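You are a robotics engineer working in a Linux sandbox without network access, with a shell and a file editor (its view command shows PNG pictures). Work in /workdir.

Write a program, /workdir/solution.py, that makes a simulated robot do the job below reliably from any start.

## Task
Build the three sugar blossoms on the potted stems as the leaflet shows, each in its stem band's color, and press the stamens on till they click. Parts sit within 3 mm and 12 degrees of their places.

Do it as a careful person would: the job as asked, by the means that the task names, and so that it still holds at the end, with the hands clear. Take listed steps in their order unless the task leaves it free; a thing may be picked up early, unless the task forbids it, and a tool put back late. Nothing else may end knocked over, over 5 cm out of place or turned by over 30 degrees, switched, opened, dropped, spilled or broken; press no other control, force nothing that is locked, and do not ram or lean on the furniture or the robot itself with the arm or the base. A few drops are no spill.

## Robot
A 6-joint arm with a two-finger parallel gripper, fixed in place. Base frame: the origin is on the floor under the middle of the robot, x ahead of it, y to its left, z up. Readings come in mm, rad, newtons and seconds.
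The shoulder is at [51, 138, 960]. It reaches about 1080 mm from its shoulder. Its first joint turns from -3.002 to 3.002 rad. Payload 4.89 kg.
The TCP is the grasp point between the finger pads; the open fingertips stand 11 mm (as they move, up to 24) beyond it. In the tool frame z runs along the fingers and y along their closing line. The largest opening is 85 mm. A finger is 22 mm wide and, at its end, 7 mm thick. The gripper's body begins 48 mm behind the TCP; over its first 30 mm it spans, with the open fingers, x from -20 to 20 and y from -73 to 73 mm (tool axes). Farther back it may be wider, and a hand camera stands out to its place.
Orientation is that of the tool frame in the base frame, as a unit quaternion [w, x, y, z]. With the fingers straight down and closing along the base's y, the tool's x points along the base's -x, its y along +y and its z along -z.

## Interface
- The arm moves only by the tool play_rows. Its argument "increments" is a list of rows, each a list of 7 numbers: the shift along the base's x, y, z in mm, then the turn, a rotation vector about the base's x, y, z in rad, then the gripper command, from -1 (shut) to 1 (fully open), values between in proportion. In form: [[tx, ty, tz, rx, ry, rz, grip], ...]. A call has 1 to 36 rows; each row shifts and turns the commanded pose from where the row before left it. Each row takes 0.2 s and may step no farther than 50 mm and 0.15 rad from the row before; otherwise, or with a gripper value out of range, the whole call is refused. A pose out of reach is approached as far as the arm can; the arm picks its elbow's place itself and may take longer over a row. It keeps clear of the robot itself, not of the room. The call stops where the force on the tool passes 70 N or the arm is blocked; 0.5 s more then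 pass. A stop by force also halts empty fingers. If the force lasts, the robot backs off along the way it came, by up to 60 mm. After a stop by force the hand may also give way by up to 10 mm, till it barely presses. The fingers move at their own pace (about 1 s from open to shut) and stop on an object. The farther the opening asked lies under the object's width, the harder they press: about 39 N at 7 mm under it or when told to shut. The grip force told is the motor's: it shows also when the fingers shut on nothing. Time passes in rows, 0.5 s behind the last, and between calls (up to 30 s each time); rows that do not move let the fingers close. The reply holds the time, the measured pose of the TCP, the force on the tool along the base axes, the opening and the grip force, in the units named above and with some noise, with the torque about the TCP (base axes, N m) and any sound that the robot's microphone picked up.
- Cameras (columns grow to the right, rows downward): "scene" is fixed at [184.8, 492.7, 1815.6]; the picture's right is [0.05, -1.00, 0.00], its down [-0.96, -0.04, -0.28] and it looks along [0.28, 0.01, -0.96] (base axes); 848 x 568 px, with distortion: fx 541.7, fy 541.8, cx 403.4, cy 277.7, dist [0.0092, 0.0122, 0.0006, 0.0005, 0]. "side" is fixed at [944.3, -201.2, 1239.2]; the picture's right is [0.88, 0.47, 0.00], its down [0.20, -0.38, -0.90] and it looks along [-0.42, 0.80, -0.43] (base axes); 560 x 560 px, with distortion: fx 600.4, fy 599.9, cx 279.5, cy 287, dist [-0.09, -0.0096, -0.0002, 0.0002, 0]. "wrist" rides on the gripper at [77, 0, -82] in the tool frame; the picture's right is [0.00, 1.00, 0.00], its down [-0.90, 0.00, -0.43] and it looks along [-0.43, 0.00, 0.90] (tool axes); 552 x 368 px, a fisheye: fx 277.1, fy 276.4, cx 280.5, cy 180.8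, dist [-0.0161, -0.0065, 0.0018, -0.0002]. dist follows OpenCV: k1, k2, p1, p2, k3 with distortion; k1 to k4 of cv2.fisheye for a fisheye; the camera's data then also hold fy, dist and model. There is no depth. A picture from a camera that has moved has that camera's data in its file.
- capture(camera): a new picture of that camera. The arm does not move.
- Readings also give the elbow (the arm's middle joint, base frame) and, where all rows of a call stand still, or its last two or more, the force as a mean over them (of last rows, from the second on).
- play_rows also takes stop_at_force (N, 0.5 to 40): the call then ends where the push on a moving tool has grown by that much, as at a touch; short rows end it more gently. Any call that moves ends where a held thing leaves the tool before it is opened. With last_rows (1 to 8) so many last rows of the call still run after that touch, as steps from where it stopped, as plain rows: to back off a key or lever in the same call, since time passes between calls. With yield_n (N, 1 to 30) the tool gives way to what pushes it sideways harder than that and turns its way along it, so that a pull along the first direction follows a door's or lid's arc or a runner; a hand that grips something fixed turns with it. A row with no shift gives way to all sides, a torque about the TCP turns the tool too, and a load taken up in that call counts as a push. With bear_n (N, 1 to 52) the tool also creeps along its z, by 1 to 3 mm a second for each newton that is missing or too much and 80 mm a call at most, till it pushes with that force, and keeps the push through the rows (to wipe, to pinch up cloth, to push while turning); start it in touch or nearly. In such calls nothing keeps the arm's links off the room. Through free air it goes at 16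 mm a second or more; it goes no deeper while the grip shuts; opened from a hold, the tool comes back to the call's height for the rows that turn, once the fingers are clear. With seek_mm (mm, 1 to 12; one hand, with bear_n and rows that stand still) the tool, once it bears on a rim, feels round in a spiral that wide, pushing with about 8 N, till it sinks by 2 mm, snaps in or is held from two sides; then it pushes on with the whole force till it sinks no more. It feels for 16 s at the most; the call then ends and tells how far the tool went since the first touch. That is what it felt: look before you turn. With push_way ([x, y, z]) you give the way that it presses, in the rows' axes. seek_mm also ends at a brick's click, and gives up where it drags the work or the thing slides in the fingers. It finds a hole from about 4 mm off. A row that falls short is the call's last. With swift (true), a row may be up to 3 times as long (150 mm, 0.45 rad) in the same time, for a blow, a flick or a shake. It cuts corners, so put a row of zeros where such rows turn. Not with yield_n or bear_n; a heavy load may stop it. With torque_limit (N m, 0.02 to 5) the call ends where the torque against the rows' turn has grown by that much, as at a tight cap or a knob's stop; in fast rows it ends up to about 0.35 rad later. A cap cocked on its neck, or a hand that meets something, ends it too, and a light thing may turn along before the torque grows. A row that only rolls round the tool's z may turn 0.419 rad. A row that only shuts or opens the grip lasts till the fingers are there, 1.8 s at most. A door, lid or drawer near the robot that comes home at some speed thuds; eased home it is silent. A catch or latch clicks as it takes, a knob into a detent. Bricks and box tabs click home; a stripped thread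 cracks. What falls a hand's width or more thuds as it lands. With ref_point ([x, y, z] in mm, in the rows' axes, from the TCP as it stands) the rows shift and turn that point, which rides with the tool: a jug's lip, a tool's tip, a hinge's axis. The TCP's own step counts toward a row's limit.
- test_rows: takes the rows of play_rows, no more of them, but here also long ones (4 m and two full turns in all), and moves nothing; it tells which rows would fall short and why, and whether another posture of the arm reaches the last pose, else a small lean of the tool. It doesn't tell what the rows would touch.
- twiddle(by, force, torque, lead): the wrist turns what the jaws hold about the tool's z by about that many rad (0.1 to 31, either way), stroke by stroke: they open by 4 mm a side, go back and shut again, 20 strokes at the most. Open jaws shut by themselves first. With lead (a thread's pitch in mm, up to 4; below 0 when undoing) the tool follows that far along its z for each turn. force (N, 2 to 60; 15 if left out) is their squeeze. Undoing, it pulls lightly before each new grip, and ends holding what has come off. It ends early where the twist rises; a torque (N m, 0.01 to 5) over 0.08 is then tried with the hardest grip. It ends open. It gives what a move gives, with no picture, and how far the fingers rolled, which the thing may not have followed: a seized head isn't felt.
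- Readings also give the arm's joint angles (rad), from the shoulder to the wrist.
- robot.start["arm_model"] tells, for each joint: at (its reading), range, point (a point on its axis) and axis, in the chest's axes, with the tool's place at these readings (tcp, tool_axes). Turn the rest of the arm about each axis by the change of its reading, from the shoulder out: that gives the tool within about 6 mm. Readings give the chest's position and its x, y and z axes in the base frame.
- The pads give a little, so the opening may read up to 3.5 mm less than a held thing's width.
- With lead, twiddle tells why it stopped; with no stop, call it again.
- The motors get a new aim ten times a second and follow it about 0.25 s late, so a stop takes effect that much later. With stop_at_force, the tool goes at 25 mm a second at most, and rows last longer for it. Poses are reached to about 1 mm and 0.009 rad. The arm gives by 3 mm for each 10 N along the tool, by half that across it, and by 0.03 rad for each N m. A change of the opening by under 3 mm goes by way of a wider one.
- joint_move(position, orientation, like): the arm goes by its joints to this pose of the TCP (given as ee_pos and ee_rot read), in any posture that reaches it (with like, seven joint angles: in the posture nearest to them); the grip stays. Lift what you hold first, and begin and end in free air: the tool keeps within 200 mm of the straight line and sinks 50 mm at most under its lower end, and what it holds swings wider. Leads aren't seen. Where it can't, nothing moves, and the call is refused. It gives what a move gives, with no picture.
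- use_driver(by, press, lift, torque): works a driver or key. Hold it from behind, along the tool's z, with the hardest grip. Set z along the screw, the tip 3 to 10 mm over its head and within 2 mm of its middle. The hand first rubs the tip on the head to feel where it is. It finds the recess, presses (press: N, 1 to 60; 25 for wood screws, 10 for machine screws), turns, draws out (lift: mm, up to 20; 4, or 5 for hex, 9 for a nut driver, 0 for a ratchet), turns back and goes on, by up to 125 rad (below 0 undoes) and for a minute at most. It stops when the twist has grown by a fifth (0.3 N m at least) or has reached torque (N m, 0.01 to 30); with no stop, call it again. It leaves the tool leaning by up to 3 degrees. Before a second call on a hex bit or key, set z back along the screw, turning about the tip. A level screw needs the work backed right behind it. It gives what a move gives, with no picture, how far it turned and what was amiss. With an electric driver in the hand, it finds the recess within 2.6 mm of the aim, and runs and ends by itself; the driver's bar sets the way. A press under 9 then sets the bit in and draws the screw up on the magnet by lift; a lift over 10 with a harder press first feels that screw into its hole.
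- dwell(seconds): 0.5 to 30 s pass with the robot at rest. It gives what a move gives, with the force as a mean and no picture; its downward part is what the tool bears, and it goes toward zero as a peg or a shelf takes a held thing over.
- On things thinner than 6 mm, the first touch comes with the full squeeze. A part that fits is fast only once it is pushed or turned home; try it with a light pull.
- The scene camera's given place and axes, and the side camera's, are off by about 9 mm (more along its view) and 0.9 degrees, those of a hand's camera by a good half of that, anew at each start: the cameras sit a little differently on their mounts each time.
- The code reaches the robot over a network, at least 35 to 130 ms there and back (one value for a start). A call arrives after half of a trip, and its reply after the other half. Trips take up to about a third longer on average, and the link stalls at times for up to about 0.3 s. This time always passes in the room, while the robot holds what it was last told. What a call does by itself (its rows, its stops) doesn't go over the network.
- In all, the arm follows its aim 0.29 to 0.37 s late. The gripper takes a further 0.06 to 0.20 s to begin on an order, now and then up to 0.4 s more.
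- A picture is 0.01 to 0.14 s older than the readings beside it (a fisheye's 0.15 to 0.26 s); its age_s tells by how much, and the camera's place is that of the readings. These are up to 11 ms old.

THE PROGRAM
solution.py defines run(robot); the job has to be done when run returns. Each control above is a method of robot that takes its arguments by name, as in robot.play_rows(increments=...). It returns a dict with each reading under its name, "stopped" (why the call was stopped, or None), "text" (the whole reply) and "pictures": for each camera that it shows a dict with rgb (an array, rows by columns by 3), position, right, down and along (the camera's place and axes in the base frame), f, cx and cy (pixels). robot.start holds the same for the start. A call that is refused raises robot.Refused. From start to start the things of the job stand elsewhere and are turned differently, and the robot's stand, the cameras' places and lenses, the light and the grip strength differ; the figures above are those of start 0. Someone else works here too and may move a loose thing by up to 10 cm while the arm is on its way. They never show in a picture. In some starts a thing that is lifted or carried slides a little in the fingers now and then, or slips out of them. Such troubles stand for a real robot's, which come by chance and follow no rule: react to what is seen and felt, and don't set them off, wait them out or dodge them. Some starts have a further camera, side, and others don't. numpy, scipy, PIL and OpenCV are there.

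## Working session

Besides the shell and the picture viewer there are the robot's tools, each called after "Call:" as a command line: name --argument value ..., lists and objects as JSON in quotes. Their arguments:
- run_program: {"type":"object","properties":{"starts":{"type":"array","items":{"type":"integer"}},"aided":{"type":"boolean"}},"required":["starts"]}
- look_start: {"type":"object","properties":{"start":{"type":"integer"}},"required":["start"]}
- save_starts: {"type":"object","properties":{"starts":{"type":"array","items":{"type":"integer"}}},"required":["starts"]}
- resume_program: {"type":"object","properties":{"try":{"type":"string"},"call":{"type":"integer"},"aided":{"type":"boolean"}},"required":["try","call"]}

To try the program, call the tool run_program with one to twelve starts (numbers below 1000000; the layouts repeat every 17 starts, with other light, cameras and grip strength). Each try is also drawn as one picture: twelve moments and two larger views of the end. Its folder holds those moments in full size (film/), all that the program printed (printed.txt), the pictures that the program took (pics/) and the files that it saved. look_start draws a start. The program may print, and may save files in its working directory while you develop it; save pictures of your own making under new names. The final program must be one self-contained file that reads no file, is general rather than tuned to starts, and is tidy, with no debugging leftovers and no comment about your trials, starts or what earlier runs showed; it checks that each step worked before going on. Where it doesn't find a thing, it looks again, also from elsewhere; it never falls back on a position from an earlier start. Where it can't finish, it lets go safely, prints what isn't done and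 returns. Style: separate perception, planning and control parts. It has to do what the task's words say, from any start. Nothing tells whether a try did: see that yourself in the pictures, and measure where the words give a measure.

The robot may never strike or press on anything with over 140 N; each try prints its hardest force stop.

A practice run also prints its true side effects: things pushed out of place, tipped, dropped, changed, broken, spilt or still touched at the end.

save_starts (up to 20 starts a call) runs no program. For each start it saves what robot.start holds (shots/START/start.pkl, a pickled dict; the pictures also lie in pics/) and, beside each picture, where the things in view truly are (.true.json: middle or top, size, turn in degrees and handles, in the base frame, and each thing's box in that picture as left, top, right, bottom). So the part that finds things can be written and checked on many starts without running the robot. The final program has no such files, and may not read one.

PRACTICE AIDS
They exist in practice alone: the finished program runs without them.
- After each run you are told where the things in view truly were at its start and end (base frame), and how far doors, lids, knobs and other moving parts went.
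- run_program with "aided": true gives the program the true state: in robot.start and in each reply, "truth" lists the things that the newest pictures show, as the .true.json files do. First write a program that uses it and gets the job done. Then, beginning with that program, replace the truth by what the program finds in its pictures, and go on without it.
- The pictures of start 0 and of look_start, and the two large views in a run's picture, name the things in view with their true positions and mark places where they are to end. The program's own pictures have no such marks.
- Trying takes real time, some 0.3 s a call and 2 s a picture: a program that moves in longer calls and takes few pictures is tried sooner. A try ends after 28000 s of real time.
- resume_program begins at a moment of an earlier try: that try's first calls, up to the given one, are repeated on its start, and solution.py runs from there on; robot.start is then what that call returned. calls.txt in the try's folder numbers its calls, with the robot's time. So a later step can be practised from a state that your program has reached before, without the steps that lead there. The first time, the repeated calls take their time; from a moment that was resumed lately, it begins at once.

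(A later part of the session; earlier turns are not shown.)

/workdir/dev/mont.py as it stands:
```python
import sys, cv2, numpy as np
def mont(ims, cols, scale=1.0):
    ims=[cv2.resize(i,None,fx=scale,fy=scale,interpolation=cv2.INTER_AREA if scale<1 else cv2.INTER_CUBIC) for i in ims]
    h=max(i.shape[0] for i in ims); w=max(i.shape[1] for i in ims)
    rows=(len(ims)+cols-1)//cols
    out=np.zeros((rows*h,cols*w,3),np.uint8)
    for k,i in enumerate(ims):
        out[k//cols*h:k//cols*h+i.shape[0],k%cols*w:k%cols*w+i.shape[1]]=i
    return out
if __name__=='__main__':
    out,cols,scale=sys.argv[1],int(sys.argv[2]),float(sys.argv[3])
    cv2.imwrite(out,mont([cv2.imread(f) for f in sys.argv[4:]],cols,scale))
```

```bash
cd /workdir; cat src/20_view.py src/25_find.py
```

```text
# ======================================================================================
# Perception
# ======================================================================================

# Colour classes: log(red / green) and log(blue / green), and their spreads.
CHROMA = {
    "green": ((-0.36, -0.72), (0.19, 0.30)),
    "soil": ((-0.25, -0.52), (0.15, 0.20)),
    "yellow": ((0.16, -1.50), (0.14, 0.42)),
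    "white": ((0.02, -0.12), (0.11, 0.14)),
    "pale": ((-0.02, -0.30), (0.11, 0.20)),
    "pink": ((0.52, 0.10), (0.22, 0.16)),
    "purple": ((0.21, 0.42), (0.14, 0.22)),
}
NO_FACES = np.zeros((0, 3, 3))


def sample(image, pixels):
    pixels = pixels.astype(np.float32)
    return cv2.remap(image, pixels[..., 0], pixels[..., 1], cv2.INTER_LINEAR)


class View:
    """One picture, with the camera's pose and the faces (the hand's, say) that stand in its way."""

    def __init__(self, picture):
        self.rgb = picture["rgb"].astype(np.float32)
        self.fisheye = picture.get("model") == "fisheye"
        self.focal = np.array([picture["f"], picture.get("fy", picture["f"])])
        self.centre = np.array([picture["cx"], picture["cy"]])
        self.dist = np.array(picture.get("dist", np.zeros(5)), float)
        axes = np.array([picture["right"], picture["down"], picture["along"]], float).T
        self.given_pose = make_pose(picture["position"], Rotation.from_matrix(axes).as_matrix())
        self.pose = self.given_pose
        self.cast = np.zeros(2)
        self.obstacles = NO_FACES
        self.cache = {}

    def placed(self, pose, obstacles):
        """The same picture with the camera at another pose, as for work in another frame."""
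        other = copy.copy(self)
        other.pose, other.obstacles = pose, obstacles
        return other

    @property
    def eye(self):
        return self.pose[:3, 3]

    def project(self, points):
        local = (points - self.eye) @ self.pose[:3, :3]
        flat, depth, k = local[..., :2], local[..., 2:], self.dist
        off_axis = np.maximum(np.linalg.norm(flat, axis=-1, keepdims=True), 1e-9)
        angle = np.arctan2(off_axis, depth)
        if self.fisheye:
            image = flat / off_axis * angle * np.polyval(np.r_[k[3::-1], 1], angle ** 2)
        else:
            image = flat / np.maximum(depth, 1e-3)
            r2, mixed = np.sum(image ** 2, axis=-1, keepdims=True), np.prod(image, axis=-1, keepdims=True)
            image = (image * np.polyval([k[4], k[1], k[0], 1], r2) + 2 * mixed * k[2:4]
                     + (r2 + 2 * image ** 2) * k[3:1:-1])
        return np.where(angle < (1.02 if self.fisheye else 0.95), self.centre + self.focal * image, -100.0)

    def local_rays(self, pixels):
        matrix = np.array([[self.focal[0], 0, self.centre[0]], [0, self.focal[1], self.centre[1]], [0, 0, 1]])
        undistort = cv2.fisheye.undistortPoints if self.fisheye else cv2.undistortPoints
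        flat = undistort(np.array(pixels, float).reshape(-1, 1, 2), matrix, self.dist).reshape(-1, 2)
        return unit(np.c_[flat, np.ones(len(flat))])

    def point_at(self, pixels, height):
        rays = self.local_rays(pixels) @ self.pose[:3, :3].T
        return self.eye + rays * (height - self.eye[2]) / np.minimum(rays[:, 2:], -1e-3)

    def shows(self, pixels, margin=4):
        rows, columns = self.rgb.shape[:2]
        return np.all((pixels > margin) & (pixels < (columns - margin, rows - margin)), axis=-1)

    def sees(self, points, obstacles=NO_FACES, slack=1.0):
        """Which points lie in the picture and are not hidden."""
        seen = self.shows(self.project(points))
        seen[seen] = unobstructed(self.eye, points[seen], np.r_[self.obstacles, obstacles], slack)
        return seen

    def cached(self, key, make):
        if key not in self.cache:
            self.cache[key] = make()
        return self.cache[key]

    def clear_part(self):
        """A mask of the pixels that look past the obstacles and through the lens."""
        def make():
            rows, columns = self.rgb.shape[:2]
            pixels = np.mgrid[2:columns:4, 2:rows:4].T
            points = carry(self.pose, 2000 * self.local_rays(pixels))
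            clear = self.shows(self.project(points), 0) & unobstructed(self.eye, points, self.obstacles)
            return cv2.resize(clear.reshape(pixels.shape[:2]).astype(np.float32), (columns, rows))
        return self.cached("clear", make)

    def chroma(self):
        def make():
            tone = np.log(cv2.GaussianBlur(self.rgb, (0, 0), 0.8) + 2)
            return tone[..., ::2] - tone[..., 1:2] - self.cast.astype(np.float32)
        return self.cached("chroma", make)

    def likeness(self, colour):
        """How well each pixel fits a colour class, from 0 to 1."""
        def make():
            if colour == "petal":
                return np.max([self.likeness(name) for name in PETAL_COLOURS], axis=0)
            mean, spread = np.array(CHROMA[colour], np.float32)
            distance = np.sum(((self.chroma() - mean) / spread) ** 2, axis=-1)
            lit = np.clip(self.rgb.max(axis=-1) / 8 - 1, 0, 1)
            return lit / (1 + (distance / 2) ** 2)
        return self.cached(colour, make)

    def gradients(self):
        """Relative changes of brightness and hue per pixel, along the columns and along the rows."""
        def make():
            sharp = cv2.GaussianBlur(self.rgb, (0, 0), 0.7)
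            level = cv2.GaussianBlur(self.rgb, (0, 0), 2.5) + 10
            mix = np.array([[0.33, 0.34, 0.33], [1.3, -1.3, 0.0], [-0.5, -0.5, 1.0]], np.float32)
            return [(cv2.Sobel(sharp, cv2.CV_32F, dx, 1 - dx) / (8 * level)) @ mix.T for dx in (1, 0)]
        return self.cached("gradients", make)


def unobstructed(eye, points, faces, slack=1.0):
    """Which points the eye sees past the triangles."""
    if not len(faces) or not len(points):
        return np.ones(len(points), bool)
    rays, corners = points - eye, faces - eye
    rays = (rays - slack * unit(rays)).astype(np.float32)
    walls = np.cross(corners, np.roll(corners, -1, axis=1))
    volume = np.sum(walls[:, 0] * corners[:, 2], axis=1)
    walls = (walls / np.where(np.abs(volume) < 1e-6, np.inf, volume)[:, None, None]).astype(np.float32)
    clear = []
    for block in np.array_split(rays, len(rays) * len(faces) // 500000 + 1):
        a, b, c = (block @ walls[:, side].T for side in range(3))
        clear.append(~np.any((a > 0) & (b > 0) & (c > 0) & (a + b + c > 1), axis=1))
    return np.concatenate(clear)


Probes = namedtuple("Probes", "points slopes weights offsets strengths pixels normals")
Fit = namedtuple("Fit", "pose score seen spread")
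Freedom = namedtuple("Freedom", "twists search doubt")


def probe_edges(view, shape, pose, obstacles, reach):
    """Looks across each visible piece of the outline for the picture's edges, up to reach pixels off."""
    pieces, colours = shape.outline(carry(inverse(pose), view.eye))
    points, steps, inward = carry(pose, pieces[:, 0]), pieces[:, 1] @ pose[:3, :3].T, pieces[:, 2] @ pose[:3, :3].T
    keep = view.sees(points, np.r_[carry(pose, shape.faces), obstacles])
    if not keep.any():
        return None
    points, steps, inward, colours = points[keep], steps[keep], inward[keep], colours[keep]
    pixels = view.project(points)
    jacobian = np.stack([view.project(points + 0.01 * axis) - pixels for axis in np.eye(3)], axis=-1) / 0.01
    along = np.einsum("nij,nj->ni", jacobian, steps)
    tangents = unit(along)
    normals = tangents[:, ::-1] * [1, -1]
    depth = np.einsum("ni,nij,nj->n", normals, jacobian, inward)
    normals *= np.where(depth > 0, -1, 1)[:, None]
    weights = np.minimum(np.linalg.norm(along, axis=1) / 2.5, 1)

    grid = np.arange(-reach - 2, reach + 2.1, 0.5)
    lines = pixels[:, None] + grid[:, None] * normals[:, None]
    gx, gy = (sum(sample(image, lines + side * tangents[:, None]) for side in (-0.8, 0.8)) / 2
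              for image in view.gradients())
    across = np.linalg.norm(gx * normals[:, :1, None] + gy * normals[:, 1:, None], axis=-1)
    askew = np.linalg.norm(gx * tangents[:, :1, None] + gy * tangents[:, 1:, None], axis=-1)
    hue = np.zeros_like(across)
    for colour in set(colours):
        hue[colours == colour] = sample(view.likeness(colour), lines[colours == colour])

    before, here, after = across[:, 3:-5], across[:, 4:-4], across[:, 5:-3]
    peak = (here > before) & (here >= after)
    offsets = grid[4:-4] + 0.25 * (before - after) / np.minimum(before - 2 * here + after, -1e-9) * peak
    strengths = (peak * here ** 2 / (here ** 2 + 0.05 ** 2 + 2 * askew[:, 4:-4] ** 2)
                 * (0.12 + 0.88 * hue[:, 1:-7]) * (1 - 0.5 * hue[:, 8:]))
    best = np.argsort(-strengths, axis=1)[:, :5]
    return Probes(points, np.einsum("ni,nij->nj", normals, jacobian), weights, np.take_along_axis(offsets, best, 1),
                  np.take_along_axis(strengths, best, 1), pixels, normals)


def edge_match(probes, moves, width):
    """For outline pieces moved by so many pixels: how well each meets an edge, and where that edge lies."""
    votes = probes.strengths * np.exp(-0.5 * ((probes.offsets - moves[:, None]) / width) ** 2)
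    best = np.argmax(votes, axis=1)[:, None]
    return np.take_along_axis(votes, best, 1)[:, 0], np.take_along_axis(probes.offsets, best, 1)[:, 0]


def search_edges(probes, jacobian, search, cost):
    """The move, on a grid within +-search, that lays the most outline on edges."""
    pace = np.percentile(np.abs(jacobian), 90, axis=0) * search
    step = max(0.7, (np.prod(2 * pace[pace > 0.5] + 1) / 12000) ** (1 / max(np.sum(pace > 0.5), 1)))
    axes = [np.linspace(-s, s, 2 * int(p / step + 0.5) + 1) if p > step / 2 else [0.0] for s, p in zip(search, pace)]
    moves = np.stack(np.meshgrid(*axes), axis=-1).reshape(-1, len(search))
    limit = int(np.abs(probes.offsets).max()) + 4
    grid = np.arange(-limit, limit + 0.1, 0.5)
    table = np.stack([edge_match(probes, np.full(len(jacobian), at), 0.5 + 0.6 * step)[0] for at in grid], axis=1)
    table = (table * probes.weights[:, None]).astype(np.float32)
    index = np.clip((moves @ jacobian.T).astype(np.float32) * 2 + (2 * limit + 0.5), 0, len(grid) - 1).astype(np.int32)
    return moves[np.argmax(table[np.arange(len(table)), index].sum(axis=1) - cost(moves))]


def fit_edges(shape, pose, views, freedom, obstacles=NO_FACES):
    """Moves a shape so that its outline lies on the edges in the views.

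    freedom holds the twists that the shape may make (rows; outer axes), how far to search along each
    and how far the first pose is in doubt along each.
    """
    twists, search, doubt = (np.array(item, float) for item in freedom)
    total, size = np.zeros(len(twists)), np.linalg.norm(shape.edges[:, 0], axis=1).max()
    travel = np.linalg.norm(search * (np.linalg.norm(twists[:, :3], axis=1) + size * np.linalg.norm(twists[:, 3:], axis=1)))
    for wide in (True, False, False):
        found = [probe_edges(view, shape, pose, obstacles,
                             int(np.clip(view.focal[0] * travel / np.linalg.norm(pose[:3, 3] - view.eye), 4, 24))
                             if wide else 3) for view in views]
        if not any(found):
            return Fit(pose, 0.0, 0.0, doubt)
        probes = Probes(*(np.concatenate(field) for field in zip(*filter(None, found))))
        jacobian = np.c_[probes.slopes, np.cross(probes.points - pose[:3, 3], probes.slopes)] @ twists.T
        move = np.zeros(len(twists))
        if wide:
            move = search_edges(probes, jacobian, search, lambda moves: 0.3 * np.sum((moves / doubt) ** 2, axis=1))
        for width in (1.4, 1.0, 1.0) if wide else (1.0, 0.7, 0.7, 0.7):
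            votes, offsets = edge_match(probes, jacobian @ move, width)
            weighted = jacobian.T * (probes.weights * votes) / 0.5 ** 2
            information = weighted @ jacobian + np.diag(doubt ** -2)
            move = np.linalg.solve(information, weighted @ offsets - total / doubt ** 2)
        pose, total = twisted(pose, move @ twists), total + move
    seen = probes.weights.sum()
    return Fit(pose, probes.weights @ votes / max(seen, 8), seen, np.sqrt(np.diag(np.linalg.inv(information))))


def planar(search, turn_search, height_doubt=0.05):
    """The freedom of a thing that stands upright."""
    spin = np.radians(turn_search)
    return Freedom(np.eye(6)[[0, 1, 2, 5]], [search, search, 0, spin], [search, search, height_doubt, spin + 1e-4])


def colour_score(shape, pose, views, obstacles=NO_FACES):
    """How much better the shape's spots show its colours than its gaps do, and what share of them is seen."""
    points, signs, colours = carry(pose, shape.spots[:, :3]), shape.spots[:, 3], np.array(shape.spot_colours)
    sums, counts = np.zeros(len(points)), np.zeros(len(points))
    for view in views:
        seen, pixels = view.sees(points, np.r_[carry(pose, shape.faces), obstacles], 8.0), view.project(points)
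        for colour in set(colours[seen]):
            chosen = seen & (colours == colour)
            sums[chosen] += sample(view.likeness(colour), pixels[None, chosen])[0]
        counts += seen
    spot, gap = (sums[signs == sign].sum() / max(counts[signs == sign].sum(), 1) for sign in (1, -1))
    return spot - gap, np.mean(counts[signs > 0] > 0)


def find_by_colour(shape, views, centre, radius, step, yaws):
    """The upright pose within radius of centre, with one of the yaws, at which the shape's colours fit best."""
    spots = shape.spots
    weights = spots[:, 3] / np.where(spots[:, 3] > 0, np.sum(spots[:, 3] > 0), np.sum(spots[:, 3] < 0))
    inner, border = int(radius / step), int(np.linalg.norm(spots[:, :2], axis=1).max() / step) + 2
    axis = step * np.arange(-inner - border, inner + border + 1)
    plane = np.stack(np.meshgrid(axis, axis, [0.0], indexing="ij"), axis=-1)[:, :, 0] + centre
    levels = 6 * np.round(spots[:, 2] / 6)
    maps = {}
    for level in set(levels):
        pixels = [view.project(plane + level * UP) for view in views]
        seen = [view.shows(at) * sample(view.clear_part(), at) for view, at in zip(views, pixels)]
        for colour in set(itertools.compress(shape.spot_colours, levels == level)):
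            total = sum(sample(view.likeness(colour), at) * mask for view, at, mask in zip(views, pixels, seen))
            maps[colour, level] = cv2.GaussianBlur(total / np.maximum(sum(seen), 1), (0, 0), 0.7)
    best, size = (-np.inf, None), 2 * inner + 1
    for yaw in yaws:
        cells = border + np.round(spots[:, :3] @ turn("z", yaw).T / step).astype(int)
        total = sum(np.float32(weight) * maps[colour, level][i:i + size, j:j + size]
                    for weight, colour, level, (i, j, _) in zip(weights, shape.spot_colours, levels, cells))
        i, j = np.unravel_index(np.argmax(total), total.shape)
        if total[i, j] > best[0]:
            best = total[i, j], upright(plane[border + i, border + j], yaw)
    return best


def find_upright(shape, views, centre, radius):
    """Searches by colour over all yaws, first coarsely and then finely."""
    _, pose = find_by_colour(shape, views, centre, radius, 4.0, np.arange(0, 360, 4.0))
    return find_by_colour(shape, views, pose[:3, 3], 8, 1.5, yaw_of(pose) + np.arange(-5, 5.1, 1.0))


def read_colours(shapes_by_colour, poses, views):
    """Gives each of three things another of the three petal colours."""
    scores = [{colour: colour_score(shapes_by_colour(colour), pose, views)[0] for colour in PETAL_COLOURS}
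              for pose in poses]
    return max(itertools.permutations(PETAL_COLOURS),
               key=lambda colours: sum(score[colour] for score, colour in zip(scores, colours)))


def key_points(view):
    grey = np.log(view.rgb.mean(axis=-1) + 8)
    grey = np.clip(128 + 170 * (grey - cv2.GaussianBlur(grey, (0, 0), 12)), 0, 255).astype(np.uint8)
    mask = cv2.erode((view.clear_part() > 0.9).astype(np.uint8), np.ones((13, 13)))
    points, marks = cv2.SIFT_create(1500, contrastThreshold=0.02, enable_precise_upscale=True).detectAndCompute(grey, mask)
    if len(points) < 2:
        return None
    return view.local_rays([point.pt for point in points]), np.sqrt(marks / marks.sum(axis=1, keepdims=True))


def calibrate_mount(views):
    """How the hand camera really sits relative to its given pose, from points matched between its pictures."""
    found = [key_points(view) for view in views]
    first, second, rays = [], [], []
    for i, j in itertools.combinations([index for index, points in enumerate(found) if points], 2):
        for near, far in cv2.BFMatcher().knnMatch(found[i][1], found[j][1], k=2):
            if near.distance < 0.75 * far.distance:
                first.append(i)
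                second.append(j)
                rays.append((found[i][0][near.queryIdx], found[j][0][near.trainIdx]))
    if len(rays) < 100:
        return None
    given, rays = np.array([view.given_pose for view in views]), np.array(rays)

    def epipolar_errors(twist):
        poses = given @ twisted(np.eye(4), twist)
        baseline = unit(poses[second, :3, 3] - poses[first, :3, 3])
        a, b = (np.einsum("nij,nj->ni", poses[index, :3, :3], rays[:, side]) for side, index in enumerate((first, second)))
        planes = np.cross(baseline, a), np.cross(baseline, b)
        return views[0].focal[0] * np.sum(planes[0] * b, axis=1) / np.sqrt(np.sum(np.square(planes), axis=(0, 2)) + 1e-9)

    twist, usual = np.zeros(6), np.array([4, 4, 4, 0.01, 0.01, 0.01])
    for limit, scale in ((15, 2.0), (3, 0.5), (1.2, 0.3)):
        good = np.abs(epipolar_errors(twist)) < limit
        twist = least_squares(lambda x: np.r_[epipolar_errors(x)[good], 0.2 * x / usual], twist,
                              loss="cauchy", f_scale=scale, x_scale=usual).x
    return twisted(np.eye(4), twist) if good.sum() >= 80 else None


class Part:
    """A sugar part. local is its pose on its stand, or in the base frame while it has none."""

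    def __init__(self, kind, colour, stand, local):
        self.kind, self.colour, self.stand, self.local = kind, colour, stand, local

    def __str__(self):
        return f"{self.colour} {self.kind.name}"

    @property
    def shape(self):
        return part_shape(self.kind, self.colour)

    @property
    def pose(self):
        return self.stand.pose @ self.local if self.stand else self.local

    def put(self, stand, pose):
        self.stand, self.local = stand, inverse(stand.pose) @ pose if stand else pose


class Stand:
    """A loose thing that carries parts: the pot or a board."""

    def __init__(self, name, body):
        self.name, self.body, self.pose = name, body, None


class Scene:
    """What is known of the pot, the boards and the parts."""

    def __init__(self):
        self.pot = Stand("pot", pot_shape(["petal"] * 3))
        self.bands = None
        self.boards = [Stand(name, Shape()) for name in BOARDS]
        plain = {LEAVES: "green", CALYX: "green", STAMEN: "yellow"}
        self.parts = [Part(kind, plain.get(kind, "petal"), board, upright((x, y, POST_HEIGHT)))
                      for board in self.boards for kind, x, y in BOARDS[board.name]]

    def parts_on(self, stand, but=None):
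        return [part for part in self.parts if part.stand is stand and part is not but]

    def shape_of(self, stand, but=None):
        shape = Shape().add(stand.body)
        for part in self.parts_on(stand, but):
            shape.add(part.shape, part.local, gaps=stand is not self.pot)
        return shape

    def collar(self, stem):
        return self.pot.pose @ upright(COLLARS[stem])

    def seat(self, kind, stem):
        return self.collar(stem) @ upright(kind.seat * UP)

    def discover(self, stand, views, centre, radius):
        """Searches for a stand round a centre; tells whether it was found."""
        shape = self.shape_of(stand)
        score, pose = find_upright(shape, views, centre, radius)
        note("discover", stand.name, score, pose[:3, 3], yaw_of(pose))
        return score > 0.22 and self.confirm(stand, views, pose, planar(4, 3, 1.0 if stand.pose is None else 0.1))

    def confirm(self, stand, views, pose, freedom):
        """Fits a stand near a pose and keeps the fit if both its edges and its colours agree with the views."""
        shape = self.shape_of(stand)
        fit = fit_edges(shape, pose, views, freedom)
        score, share = colour_score(shape, fit.pose, views)
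        note("confirm", stand.name, "edge", fit.score, fit.seen, "colour", score, share, fit.pose[:3, 3], yaw_of(fit.pose))
        if fit.score < 0.12 or score < 0.35 or share < 0.15:
            return False
        stand.pose = fit.pose
        return True

    def track(self, stand, views):
        """Follows a stand that may have been nudged or moved since it was last seen."""
        return (self.confirm(stand, views, stand.pose, planar(4, 3))
                or self.discover(stand, views, stand.pose[:3, 3], 140))

    def read_band_colours(self, views):
        self.bands = read_colours(stem_shape, [self.collar(stem) for stem in range(3)], views)
        self.pot.body = pot_shape(self.bands)

    def read_ring_colours(self, views):
        for kind in (LARGE_RING, SMALL_RING):
            rings = [part for part in self.parts if part.kind is kind]
            colours = read_colours(functools.partial(part_shape, kind), [ring.pose for ring in rings], views)
            for ring, colour in zip(rings, colours):
                ring.colour = colour

    def measure_part(self, part, views, height_search=0.0):
        """Fits an upright part at any spin; returns the fit, or None if the views do not show it there."""
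        others = carry(part.stand.pose, self.shape_of(part.stand, but=part).faces) if part.stand else NO_FACES
        spins = [0.0] if part.kind is STAMEN else np.arange(0, part.kind.period, 12.0 if part.kind.period < 90 else 20.0)
        search = [2.5, 2.5, height_search, 0 if part.kind is STAMEN else np.radians(10)]
        freedom = Freedom(np.eye(6)[[0, 1, 2, 5]], search, [2, 2, 0.3 + height_search, 1e-4 + 2 * search[3]])
        start = upright(part.pose[:3, 3], yaw_of(part.pose))
        fits = [fit_edges(part.shape, start @ upright((0, 0, 0), wrap(spin, part.kind.period)), views, freedom, others)
                for spin in spins]
        fit = max(fits, key=lambda fit: fit.score)
        score, share = colour_score(part.shape, fit.pose, views, others)
        note("part", part, "edge", fit.score, fit.seen, "colour", score, share, "moved", fit.pose[:3, 3] - start[:3, 3],
             wrap(yaw_of(fit.pose) - yaw_of(start), part.kind.period), np.array([f.score for f in fits]))
        return fit if fit.score > 0.12 and (score > 0.25 or part.stand is self.pot) else None

    def measure_spindle(self, stem, views):
        """The collar's pose, from that stem's own outline."""
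        parts = Shape()
        for part in self.parts_on(self.pot):
            parts.add(part.shape, part.pose)
        collar = self.collar(stem)
        fit = fit_edges(stem_shape(self.bands[stem]), collar, views,
                        Freedom(np.eye(6)[:3], [1.5, 1.5, 0], [0.7, 0.7, 0.3]), parts.faces)
        note("spindle", stem, "edge", fit.score, fit.seen, "moved", fit.pose[:3, 3] - collar[:3, 3], fit.spread)
        return fit.pose


def measure_held(part, held, views):
    """Fits a held part's pose in the tool's frame; the views are in that frame too."""
    twists = np.eye(6)[[0, 2, 4, 1, 3, 5]]
    if part.kind is STAMEN:
        twists, doubt = twists[:4], [1.0, 0.15, 0.01, 0.3]
    else:
        doubt = [1.0, 0.15, 0.05, 0.5, 0.02, 0.05]
    fit = fit_edges(part.shape, held, views, Freedom(twists, [1.5] + [0] * (len(doubt) - 1), doubt))
    score, share = colour_score(part.shape, fit.pose, views)
    note("held", part, "edge", fit.score, fit.seen, "colour", score, share, twist_between(held, fit.pose) * [1, 1, 1, 57, 57, 57])
    return fit
```

```bash
cd /workdir; cat src/30_plan.py src/40_arm.py
```

```text
# ======================================================================================
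# Planning
# ======================================================================================

FINGERS_DOWN = np.diag([-1.0, 1.0, -1.0])
TRANSIT_HEIGHT = DESK_HEIGHT + 258      # hand and load pass over the finished blossoms
FULL_OPENING = 85.0
RELEASE_PLAY = 6.0


def tool_axes(yaw, pitch=0.0):
    """Fingers down, closing across the bearing yaw, with the camera behind them; pitch swings them forward."""
    return turn("ZY", [yaw, -pitch]) @ FINGERS_DOWN


def tool_yaw(tool):
    return bearing(tool[:3, 1]) - 90


class Reach:
    """What the arm can reach in its present posture, from the joints' description."""

    def __init__(self, start):
        model, chest = start["arm_model"], np.array(start["chest position"], float)
        points, across = np.array(model["point"], float), np.array(model["axis"][1], float)
        self.shoulder = chest + points[0]

        def length(a, b):
            return np.linalg.norm(np.cross(points[a] - points[b], across))

        self.limit = length(3, 0) + length(4, 3) - 10
        self.offset = (points[5] - points[0]) @ across
        tool_z = np.array(model["tool_axes"], float)[2]
        self.wrist = np.linalg.norm(np.cross(points[6] - points[5], tool_z))
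        self.hand = (np.array(model["tcp"]) - points[5]) @ tool_z

    def swing(self, tool):
        """The first joint's angle, and the wrist's centre relative to the shoulder."""
        centre = tool[:3, 3] - self.hand * tool[:3, 2] - self.shoulder
        return bearing(centre) - np.degrees(np.arcsin(min(self.offset / np.hypot(*centre[:2]), 1))), centre

    def spare(self, tool):
        """How much farther the arm could stretch."""
        angle, centre = self.swing(tool)
        across = heading(angle + 90)
        stretch = centre - self.offset * across - self.wrist * unit(np.cross(tool[:3, 2], across))
        return self.limit - np.linalg.norm(stretch)

    def roll(self, tool):
        """About the last joint's angle."""
        return wrap(tool_yaw(tool) - self.swing(tool)[0])

    def allows(self, tool):
        return self.spare(tool) > 0 and abs(self.roll(tool)) < 160

    def pulled_in(self, tool):
        """The pose, drawn toward the robot as far as it takes to reach it."""
        for _ in range(8):
            if self.spare(tool) > -0.5:
                break
            tool = shifted(tool, self.spare(tool) * heading(self.swing(tool)[0]))
        return tool

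    def path(self, start, end, step):
        """Poses on the straight way, pulled into reach, turning so that the last joint keeps off its stops."""
        yaws = [self.swing(tool)[0] + self.roll(tool) for tool in (start, end)]
        first, last = (make_pose(tool[:3, 3], turn("z", -yaw) @ tool[:3, :3]) for tool, yaw in zip((start, end), yaws))
        twist = twist_between(first, last)
        swing = np.radians(abs(yaws[1] - yaws[0])) + np.linalg.norm(twist[3:])
        count = int(max(np.linalg.norm(twist[:3]) / step, swing / 0.13)) + 1
        poses = []
        for share in np.arange(1, count + 1) / count:
            pose = twisted(first, share * twist)
            pose[:3, :3] = turn("z", yaws[0] + share * (yaws[1] - yaws[0])) @ pose[:3, :3]
            poses.append(self.pulled_in(pose))
        return poses


def at_height(pose, height):
    return shifted(pose, (height - pose[2, 3]) * UP)


def clearance(tool, boxes, points):
    """The least distance between boxes on the tool and points in the room."""
    if not len(points):
        return np.inf
    local = carry(inverse(tool), points)[:, None]
    outside = np.maximum(np.maximum(boxes[:, 0] - local, local - boxes[:, 1]), 0)
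    return np.sqrt(np.min(np.sum(outside ** 2, axis=-1)))


def width_of(kind):
    return kind.span[1] - kind.span[0]


def approach_opening(kind):
    return min(width_of(kind) + 12, FULL_OPENING)


def grip_on(kind, spin, flip, pitch):
    """The tool's pose in the part's frame, for one of the grips that its symmetry allows."""
    depth = kind.depth + 6 * abs(np.sin(np.radians(pitch)))
    touch = make_pose((0, sum(kind.span) / 2, kind.level), tool_axes(flip, pitch))
    return upright((0, 0, 0), spin) @ touch @ make_pose((0, 0, depth - finger_reach(width_of(kind))))


def thinned(points, cell):
    return points[np.unique(np.round(points / cell), axis=0, return_index=True)[1]]


class Planner:
    """Chooses grips, the hand's pose on a stem and places to look from."""

    def __init__(self, scene, reach):
        self.scene, self.reach = scene, reach

    def room(self, near, but=None):
        """Points on the pot, its stems and the parts round a place."""
        pot = self.scene.pot
        bends = [collar * np.c_[[0.3, 0.5, 0.7, 0.9, 1], [0.5, 0.7, 0.9, 1, 1], [0.58, 0.68, 0.75, 0.8, 0.85]]
                 for collar in COLLARS]
        clouds = [carry(pot.pose, np.concatenate([pot.body.cloud()] + bends))]
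        clouds += [carry(part.pose, part.shape.cloud()) for part in self.scene.parts
                   if part is not but and part.local is not None]
        points = np.concatenate(clouds)
        return points[np.linalg.norm(points[:, :2] - near[:2], axis=1) < 190]

    def strain(self, tool, opening, points):
        """What it costs to come straight down to a pose; infinite where the arm can't."""
        if not self.reach.allows(tool):
            return np.inf
        boxes = np.r_[finger_boxes(opening), HAND_BOXES]
        gap = min(clearance(shifted(tool, rise * UP), boxes, points) for rise in (0, 30, 70))
        if gap < 3:
            return np.inf
        outward = abs(wrap(tool_yaw(tool) - bearing(tool[:3, 3] - self.reach.shoulder)))
        return (outward / 70) ** 2 + (max(14 - gap, 0) / 5) ** 2 + (max(25 - self.reach.spare(tool), 0) / 25) ** 2

    def placings(self, part, stem, held, points):
        """The cost of putting a held part on its stem, for each of its spins."""
        seat = self.scene.seat(part.kind, stem)
        for spin in np.arange(0, 359, part.kind.period):
            tool = seat @ upright((0, 0, 0), spin) @ inverse(held)
            if self.reach.spare(at_height(tool, TRANSIT_HEIGHT)) > 0:
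                yield self.strain(tool, width_of(part.kind) + RELEASE_PLAY, points), spin

    def round_stem(self, part, stem):
        """The obstacles round a stem, without that stem's own blossom."""
        axis = self.scene.collar(stem)[:3, 3]
        points = thinned(self.room(axis, part), 5)
        return points[(np.linalg.norm(points[:, :2] - axis[:2], axis=1) > 39) | (points[:, 2] < axis[2] - 30)]

    def choose_grip(self, part, stem):
        """The tool's pose in the part's frame that suits both the pick and the stem, or None."""
        kind = part.kind
        here = self.round_stem(part, stem) if part.stand is self.scene.pot else thinned(self.room(part.pose[:3, 3], part), 4)
        there = self.round_stem(part, stem)
        best = np.inf, None
        for pitch in (0, 10, -10, 18, -18, 26, -26, 34, -34):
            lean = (pitch / (9 if kind in (SMALL_RING, STAMEN) else 13)) ** 2
            for flip in (0, 180) if lean < best[0] else ():
                placing = min(self.placings(part, stem, inverse(grip_on(kind, 0, flip, pitch)), there), default=(np.inf,))
                for spin in np.arange(0, 359, kind.period) if lean + placing[0] < best[0] else ():
                    grip = grip_on(kind, spin, flip, pitch)
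                    cost = lean + placing[0] + self.strain(part.pose @ grip, approach_opening(kind), here)
                    if cost < best[0]:
                        best = cost, grip
        note("grip cost", best[0])
        return best[1]

    def choose_spin(self, part, stem, held):
        cost, spin = min(self.placings(part, stem, held, self.round_stem(part, stem)), default=(np.inf, None))
        return spin if np.isfinite(cost) else None

    def release_rise(self, part, tool):
        """How far above the seated pose the fingers have to stay to open clear of the parts below."""
        points = self.room(tool[:3, 3], part)
        points = points[(points[:, 2] < tool[2, 3]) & (np.linalg.norm(points - tool[:3, 3], axis=1) < 70)]
        boxes = finger_boxes(width_of(part.kind) + RELEASE_PLAY)
        boxes = np.r_[boxes, finger_boxes(width_of(part.kind))]
        return next((rise for rise in np.arange(0.8, 9) if clearance(shifted(tool, rise * UP), boxes, points) > 1.2), 9)

    def viewpoint(self, camera, targets, yaw, side, height, pitches):
        """A pose of the tool at the given height from which its camera sees the targets, a little from one side."""
        best = -np.inf, None
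        middle = targets.mean(axis=0)
        for rank, (pitch, ahead, across) in enumerate(itertools.product(pitches, (10, -15, 35), (55, 75))):
            place = middle + ahead * heading(yaw) + side * across * heading(yaw + 90)
            tool = self.reach.pulled_in(make_pose((*place[:2], height), tool_axes(yaw, pitch)))
            seen = camera.sees(carry(inverse(tool), targets)).mean()
            worth = 10 * seen - 0.05 * rank - np.linalg.norm(tool[:2, 3] - place[:2]) / 25
            if worth > best[0] and abs(self.reach.roll(tool)) < 168:
                best = worth, tool
        return best[1]

    def overview(self, mount, target, yaw, pitch, distance):
        """A pose of the tool, high enough to travel, whose camera faces the target."""
        camera = make_pose(axes=tool_axes(yaw, pitch)) @ mount
        back = max(distance, (TRANSIT_HEIGHT + camera[2, 3] - target[2]) / max(-camera[2, 2], 0.3))
        return self.reach.pulled_in(make_pose(target - back * camera[:3, 2] - camera[:3, 3], tool_axes(yaw, pitch)))


# ======================================================================================
# Control
# ======================================================================================

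FAST, SLOW, CREEP = 36.0, 8.0, 2.5      # mm a row


class Setback(Exception):
    """A step did not work; the job looks again and repeats it."""


class Unfinished(Exception):
    """The job cannot go on."""


class Arm:
    """Moves the tool to poses, and keeps track of the pose that was last commanded."""

    def __init__(self, robot):
        self.robot, self.reading = robot, robot.start
        self.reach = Reach(robot.start)
        self.bias = np.zeros(3)         # of the reported position, against the hand camera's
        self.aim = self.reported
        self.grip = float(np.clip(2 * self.opening / FULL_OPENING - 1, -1, 1))
        self.clicks = 0

    @property
    def reported(self):
        w, x, y, z = self.reading["ee_rot"]
        return make_pose(self.reading["ee_pos"], Rotation.from_quat([x, y, z, w]).as_matrix())

    @property
    def pose(self):
        return shifted(self.reported, -self.bias)

    @property
    def goal(self):
        return shifted(self.aim, -self.bias)

    @property
    def opening(self):
        return self.reading["grip_width"]

    @property
    def force(self):
        mean = re.search(r"mean force: \[(.*?)\]", self.reading["text"])
        return np.array(mean.group(1).split(",") if mean else self.reading["wrist_force"], float)

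    def play(self, poses, rest=0, **options):
        """Runs through the poses, then rests for some rows. Returns why it stopped early, or None."""
        aims = [self.aim] + [shifted(pose, self.bias) for pose in poses]
        twists = []
        for twist in map(twist_between, aims, aims[1:]):
            pieces = int(max(np.linalg.norm(twist[:3]) / 48, np.linalg.norm(twist[3:]) / 0.145)) + 1
            twists += [twist / pieces] * pieces
        twists += [np.zeros(6)] * rest
        for first in range(0, len(twists), 36):
            block = twists[first:first + 36]
            self.reading = self.robot.play_rows(increments=[[*map(float, twist), self.grip] for twist in block], **options)
            self.clicks += "click" in self.reading["text"]
            self.aim = functools.reduce(twisted, block, self.aim)
            if self.reading["stopped"] or np.linalg.norm(self.aim[:3, 3] - self.reported[:3, 3]) > 12:
                self.aim = self.reported
                return self.reading["stopped"] or "it fell short"
        return None

    def move(self, tool, step=FAST, rest=0, **options):
        return self.play(self.reach.path(self.goal, tool, step), rest, **options)

    def shift(self, shift, step=SLOW, rest=0, **options):
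        return self.move(shifted(self.goal, shift), step, rest, **options)

    def go(self, tool, step=FAST, rest=0):
        """A move through free air."""
        stopped = self.move(tool, step, rest)
        if stopped:
            raise Setback(f"a move was cut short: {stopped}")

    def rise(self):
        if self.goal[2, 3] < TRANSIT_HEIGHT - 4:
            self.go(at_height(self.goal, TRANSIT_HEIGHT))

    def travel(self, tool, rest=0):
        """Goes up, across and down."""
        self.rise()
        if tool[2, 3] < TRANSIT_HEIGHT - 4:
            self.go(at_height(tool, TRANSIT_HEIGHT))
        self.go(tool, rest=rest)

    def align(self, tool, tolerance=0.55, tries=5):
        """Corrects the command till the measured position is on the pose; the arm moves in steps of about 1 mm."""
        for _ in range(tries):
            error = tool[:3, 3] - self.pose[:3, 3]
            off = np.abs(error) > (tolerance, tolerance, 0.9)
            if not off.any():
                break
            self.shift(0.8 * error * off)

    def ask_opening(self, opening):
        self.grip = float(np.clip(2 * opening / FULL_OPENING - 1, -1, 1))

    def set_opening(self, opening):
        self.ask_opening(opening)
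        self.play([], rest=3)


class Camera:
    """The hand camera: takes views and knows how it sits on the tool."""

    def __init__(self, robot, arm):
        self.robot, self.arm = robot, arm
        self.sample = View(robot.start["pictures"]["wrist"])
        self.given_mount = make_pose((76.9, 0.06, -81.6), turn("ZX", [90, -25.485]))
        self.correction = np.eye(4)
        self.cast = np.zeros(2)
        self.biases = []

    @property
    def mount(self):
        return self.given_mount @ self.correction

    def take(self, load=NO_FACES):
        """A view from where the hand rests; load holds the faces of what it carries, in the tool's frame."""
        view = View(self.robot.capture(camera="wrist")["pictures"]["wrist"])
        view.tool = view.given_pose @ inverse(self.given_mount)
        view.opening, view.cast = self.arm.opening, self.cast
        view.obstacles = carry(view.tool, np.r_[finger_faces(view.opening), load])
        self.biases.append(self.arm.reported[:3, 3] - view.tool[:3, 3])
        self.arm.bias = np.mean(self.biases, axis=0)
        view.pose = shifted(view.tool, (self.arm.pose[:3, 3] - view.tool[:3, 3]) / 2) @ self.mount
        return view

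    def on_tool(self, view=None, load=NO_FACES):
        """A view in the tool's frame."""
        opening = view.opening if view else self.arm.opening
        return (view or self.sample).placed(self.mount, np.r_[finger_faces(opening), load])
```

```bash
cd /workdir; cat src/50_job.py; cat dev/shim.py dev/build.py dev/lib.py; ls runs/010_start0; ls dev; cat runs/010_start0/printed.txt | tail -30
```

```text
# ======================================================================================
# The job
# ======================================================================================

class Job:
    def __init__(self, robot):
        self.robot = robot
        self.arm = Arm(robot)
        self.camera = Camera(robot, self.arm)
        self.scene = Scene()
        self.planner = Planner(self.scene, self.arm.reach)
        self.part, self.held = None, None       # what the hand holds, and its pose in the tool's frame
        self.done = []

    # ---- looking ---------------------------------------------------------------------

    @property
    def load(self):
        return carry(self.held, self.part.shape.faces) if self.part else NO_FACES

    def look(self, tool):
        self.arm.go(tool, rest=2)
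        return self.camera.take(self.load)

    def look_round(self, target, angles, distance):
        """Views of a target from several (yaw off the robot's line of sight, pitch)."""
        self.arm.rise()
        outward = bearing(target - self.arm.reach.shoulder)
        return [self.look(self.planner.overview(self.camera.mount, target, outward + yaw, pitch, distance))
                for yaw, pitch in angles]

    def sweep(self):
        """Yields views of the desk round the robot, each with the middle of what it shows."""
        shoulder = self.arm.reach.shoulder
        first = bearing(self.arm.pose[:3, 3] - shoulder)
        for angle in first + np.array([0, 35, 70, 105, -35, -70]):
            target = np.r_[shoulder[:2], DESK_HEIGHT] + 780 * heading(angle)
            yield self.look_round(target, [(0, 12)], 450)[0], target

    def spot_pot(self):
        """Yields places where the pot seems to stand: from the fixed camera first, then from the hand's."""
        fixed = View(self.robot.start["pictures"]["scene"])
        below = fixed.point_at([fixed.centre], DESK_HEIGHT)[0]
        for view, middle in itertools.chain([(fixed, below)], self.sweep()):
            score, pose = find_by_colour(bowl_shape(), [view], middle, 700, 4.0, [0])
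            note("spot", score, pose[:3, 3])
            if score > 0.4 and np.linalg.norm(pose[:2, 3] - self.arm.reach.shoulder[:2]) < 1100:
                yield pose[:3, 3]

    def survey(self):
        """Finds the pot and the boards, calibrates the hand camera and reads the colours."""
        scene = self.scene
        for place in self.spot_pot():
            views = self.look_round(place + 120 * UP, [(0, 8), (-50, 22), (-100, 5), (0, -18), (100, 5), (50, 22)], 230)
            views += self.look_round(place, [(35, 10), (-35, 10)], 430)
            correction = calibrate_mount(views)
            if correction is None:
                continue
            self.camera.correction = correction
            note("mount", twist_between(np.eye(4), correction) * [1, 1, 1, 1e3, 1e3, 1e3])
            for view in views:
                view.pose = view.given_pose @ correction
            if scene.discover(scene.pot, views[:6], place, 140):
                break
        else:
            raise Unfinished("the pot was not found")
        scene.read_band_colours(views[:6])
        for board in scene.boards:
            if not (scene.discover(board, views[-2:], place, 520)
                    or any(scene.discover(board, [view], middle, 520) for view, middle in self.sweep())):
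                raise Unfinished(f"the {board.name} was not found")
            if board is scene.boards[1]:
                scene.read_ring_colours(views)
        note("bands", scene.bands, [part.colour for part in scene.parts[9:]])

    def track(self, stand, views):
        """Finds a stand again, from elsewhere if need be. Returns how far it has moved."""
        before = stand.pose
        if not self.scene.track(stand, views):
            views = self.look_round(before[:3, 3], [(25, 8), (-25, 8)], 400)
            if not self.scene.track(stand, views):
                raise Setback(f"the {stand.name} is not to be seen")
            return np.inf
        return np.linalg.norm(stand.pose[:3, 3] - before[:3, 3]) + 1.5 * abs(wrap(yaw_of(stand.pose) - yaw_of(before)))

    def look_from_both_sides(self, targets, yaw, height, pitches):
        sight = self.camera.on_tool(load=self.load)
        tools = [self.planner.viewpoint(sight, targets, yaw, side, height, pitches) for side in (-1, 1)]
        tools.sort(key=lambda tool: np.linalg.norm(tool[:3, 3] - self.arm.goal[:3, 3]))
        return [self.look(tool) for tool in tools]

    # ---- handling --------------------------------------------------------------------

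    def pick(self, part, stem):
        arm, kind = self.arm, part.kind
        grip = self.planner.choose_grip(part, stem)
        if grip is None:
            raise Setback(f"no grip suits the {part}")
        arm.rise()
        arm.ask_opening(approach_opening(kind))
        above = self.look(at_height(part.pose @ grip, TRANSIT_HEIGHT))
        if self.track(part.stand, [above]) > 12:
            raise Setback(f"the {part.stand.name} has moved")
        tool = part.pose @ grip
        pitch = np.degrees(np.arcsin(tool[:3, 2] @ heading(tool_yaw(tool))))
        note("pick", part, "yaw", tool_yaw(tool), "pitch", pitch)
        views = self.look_from_both_sides(carry(part.pose, part.shape.edges[::6, 0]), tool_yaw(tool),
                                          part.pose[2, 3] + 78, [max(pitch, 0), pitch + 15])
        fit = self.scene.measure_part(part, views)
        if fit is None:
            raise Setback(f"the {part} is not on its pin")
        part.put(part.stand, fit.pose)
        tool = part.pose @ grip
        arm.go(shifted(tool, 22 * UP))
        arm.align(shifted(tool, 22 * UP), 0.8, 2)
        if arm.shift(-22 * UP, CREEP * 2, stop_at_force=6):
            raise Setback(f"the fingers met something above the {part}")
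        arm.align(tool, 0.7, 3)
        arm.set_opening(width_of(kind) - 5)
        note("gripped", arm.opening, arm.reading["gripper_force"], arm.force, arm.pose[:3, 3] - tool[:3, 3])
        held = inverse(arm.pose) @ part.pose
        held[1, 3] = inverse(grip)[1, 3]
        self.part, self.held = part, held
        part.stand = part.local = None
        arm.shift(14 * UP, CREEP * 2)
        self.check_grip()
        arm.rise()

    def check_grip(self):
        if abs(self.arm.opening - width_of(self.part.kind)) > 3 or self.arm.reading["gripper_force"] < 6:
            raise Unfinished(f"the {self.part} is not in the hand: {self.arm.opening}")

    def thread(self, stem):
        arm, part, scene = self.arm, self.part, self.scene
        spin = self.planner.choose_spin(part, stem, self.held)
        if spin is None:
            raise Unfinished("no way to the stem")
        yaw = tool_yaw(scene.seat(part.kind, stem) @ upright((0, 0, 0), spin) @ inverse(self.held))
        spindle = carry(scene.collar(stem), [(0, 0, z) for z in np.linspace(part.kind.seat, SPINDLE, 6)])
        arm.rise()
        views = self.look_from_both_sides(spindle, yaw, TRANSIT_HEIGHT, [20, 8, -8, 32])
        self.check_grip()
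        if self.track(scene.pot, views) > 15:
            raise Setback("the pot has moved")
        self.held = measure_held(part, self.held, [self.camera.on_tool(view) for view in views]).pose
        collar = scene.measure_spindle(stem, views)
        seated = collar @ upright(part.kind.seat * UP, spin) @ inverse(self.held)
        hover = shifted(seated, (SPINDLE - part.kind.seat + 2) * UP)
        arm.go(at_height(hover, TRANSIT_HEIGHT))
        arm.go(hover, SLOW * 2)
        arm.align(hover)
        for depth in (2, 3.5, 5, 6.5):
            arm.shift((hover[2, 3] - depth - arm.pose[2, 3]) * UP, rest=3)
            note("probe", arm.pose[:3, 3] - hover[:3, 3], arm.force)
            if arm.force[2] > 1.8:
                arm.shift(6 * UP)
                raise Setback(f"the {part} met the spindle's tip")
        rise = self.planner.release_rise(part, seated)
        stopped = arm.shift((seated[2, 3] + rise - arm.pose[2, 3]) * UP, CREEP, rest=2, stop_at_force=5)
        note("lowered", rise, arm.pose[:3, 3] - seated[:3, 3], arm.force, stopped)
        view = self.camera.take(self.load)
        scene.confirm(scene.pot, [view], scene.pot.pose, planar(4, 3))
        if part.kind is STAMEN:
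            for _ in range(12):
                arm.shift(-UP, rest=3)
                note("press", arm.pose[:3, 3] - seated[:3, 3], arm.force, arm.clicks, arm.opening)
                if arm.force[2] > 14 or "click" in arm.reading["text"]:
                    break
            arm.shift(arm.force[2] * 0.3 * UP, rest=3)
        arm.set_opening(width_of(part.kind) + RELEASE_PLAY)
        part.put(scene.pot, scene.seat(part.kind, stem) @ upright((0, 0, 0), spin))
        self.part = None
        arm.shift((SPINDLE - part.kind.seat + 10) * UP, SLOW)
        arm.rise()
        view = self.look(self.planner.viewpoint(self.camera.on_tool(), carry(part.pose, part.shape.edges[::6, 0]), yaw, 1,
                                                TRANSIT_HEIGHT, [5, 20, -10]))
        self.track(scene.pot, [view])
        scene.measure_part(part, [view], 0.0)

    def mount(self, part, stem):
        for _ in range(6):
            try:
                if self.part is not part:
                    self.pick(part, stem)
                self.thread(stem)
                return
            except Setback as setback:
                print(f"Trying again: {setback}.")
        raise Unfinished(f"the {part} could not be put on")

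    def build(self):
        self.survey()
        for kind in STEPS:
            for stem, band in enumerate(self.scene.bands):
                part = next(part for part in self.scene.parts if part.kind is kind and part.stand is not self.scene.pot
                            and part.colour in (band, "green", "yellow"))
                self.mount(part, stem)
                print(f"The {part} is on the {band} stem.")


def run(robot):
    job = Job(robot)
    try:
        job.build()
    except (Unfinished, Setback) as problem:
        print(f"Not finished: {problem}.")


# ---- development logging ----
import pickle as _pk, time as _time
_LOG=[]; _OUT=open('notes.txt','w'); _T=[0.0]
def _fmt(a):
    if isinstance(a,np.ndarray): return np.array2string(a,precision=2,suppress_small=True,max_line_width=300)
    if isinstance(a,(float,np.floating)): return '%.2f'%a
    return str(a)
def note(*a):
    _OUT.write('%d t%.0f '%(len(_LOG)-1,_T[0])+' '.join(map(_fmt,a))+'\n'); _OUT.flush()
_print=print
def print(*a):
    note('>>',*a)
    if 'is on the' not in str(a[0]): _print(*a)
_SKIP=('time_s','ee_pos','ee_rot','wrist_force','moment','grip_width','gripper_force','joint angles','elbow','chest position','chest axes',"joints allow a turn about the tool's z of",'mean force','taken')
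def _slim(r):
    r=dict(r)
    if r.get('pictures'): r['pictures']={k:dict(p,rgb=cv2.imencode('.png',p['rgb'])[1]) for k,p in r['pictures'].items()}
    return r
class _Spy:
    def __init__(s,r): s.r=r; s.start=r.start; s.Refused=r.Refused; _LOG.append(('start',{},_slim(r.start)))
    def __getattr__(s,n):
        def f(**k):
            r=getattr(s.r,n)(**k); _LOG.append((n,k,_slim(r))); _T[0]=r.get('time_s',_T[0])
            x=[l for l in r['text'].split('\n') if l.split(':')[0] not in _SKIP and l.strip()]
            if n!='capture' and x: note('!!',n,x,r.get('ee_pos'),r.get('grip_width'))
            return r
        return f
_run=run
def run(robot):
    t=_time.time()
    try: _run(_Spy(robot))
    finally:
        _pk.dump(_LOG,open('log.pkl','wb')); _print('real %.0f s, cpu %.0f s, %d pictures'%(_time.time()-t,_time.process_time(),sum(c[0]=='capture' for c in _LOG)))
import glob,sys,re,ast
src=''.join(open(f).read() for f in sorted(glob.glob('/workdir/src/*.py')))
if 'final' in sys.argv:
    lines=src.split('\n'); drop=set()
    for n in ast.walk(ast.parse(src)):
        if isinstance(n,ast.Expr) and isinstance(n.value,ast.Call) and getattr(n.value.func,'id','')=='note': drop|=set(range(n.lineno-1,n.end_lineno))
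    src='\n'.join(l for i,l in enumerate(lines) if i not in drop)
else: src+=open('/workdir/dev/shim.py').read()
ast.parse(src); open('/workdir/solution.py','w').write(src); print(len(src.split('\n')),'lines')
import glob,pickle,sys,time,json
sys.path.insert(0,'/workdir/dev')
for _f in sorted(glob.glob('/workdir/src/*.py')): exec(compile(open(_f).read(),_f,'exec'))
from mont import mont
np.set_printoptions(precision=2,suppress=True,linewidth=200)
def _fmt(a):
    if isinstance(a,np.ndarray): return np.array2string(a,precision=2,suppress_small=True,max_line_width=300)
    if isinstance(a,(float,np.floating)): return '%.2f'%a
    return str(a)
def note(*a): print(*map(_fmt,a))
NOM=make_pose((76.9,0.06,-81.6),turn("ZX",[90,-25.485]))
def V(path,x=None):
    p=pickle.load(open(path,'rb')); v=View(p); v.opening=p.get('width',85); v.tool=v.given_pose@inverse(NOM); v.obstacles=carry(v.tool,finger_faces(v.opening))
    if x is not None: v.pose=v.given_pose@twisted(np.eye(4),x)
    return v
def draw(v,items,centre=None,half=60,zoom=4,obst=NO_FACES):
    c=v.project(np.array(centre if centre is not None else items[0][1][:3,3]+[0,0,5.]))
    x0,y0=np.round(c-half).astype(int)
    im=cv2.copyMakeBorder(v.rgb,300,300,300,300,cv2.BORDER_CONSTANT)[max(y0+300,0):y0+300+2*half,max(x0+300,0):x0+300+2*half]
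    if im.shape[:2]!=(2*half,2*half): return np.zeros((2*half*zoom,2*half*zoom,3),np.uint8)
    im=(np.clip(im/max(np.percentile(im,99),20),0,1)**0.7*255).astype(np.uint8)[:,:,::-1]
    im=cv2.resize(im,None,fx=zoom,fy=zoom,interpolation=cv2.INTER_CUBIC)
    for sh,pose in items:
        pr=probe_edges(v,sh,pose,obst,3)
        if pr is None: continue
        votes,off=edge_match(pr,np.zeros(len(pr.points)),0.7)
        for p,w in zip(pr.pixels,votes):
            q=((p-[x0,y0]+.5)*zoom-.5)*16
            cv2.circle(im,(int(q[0]),int(q[1])),14,(0,int(255*min(1,w*2.5)),255),-1,cv2.LINE_AA,4)
    return im
def fat(r):
    r=dict(r)
    if r.get('pictures'): r['pictures']={k:dict(p,rgb=cv2.imdecode(p['rgb'],1)) for k,p in r['pictures'].items()}
    return r
calls.txt
film.png
log.pkl
notes.txt
printed.txt
solution.py
base.py
build.py
calib.py
cam.py
kin.py
lib.py
m1.png
m2.png
m3.png
meas.py
mont.py
rect.py
shapefit.py
shapes.pkl
shim.py
x0.npy
x4.npy
x6.npy
real 553 s, cpu 21 s, 113 pictures
```

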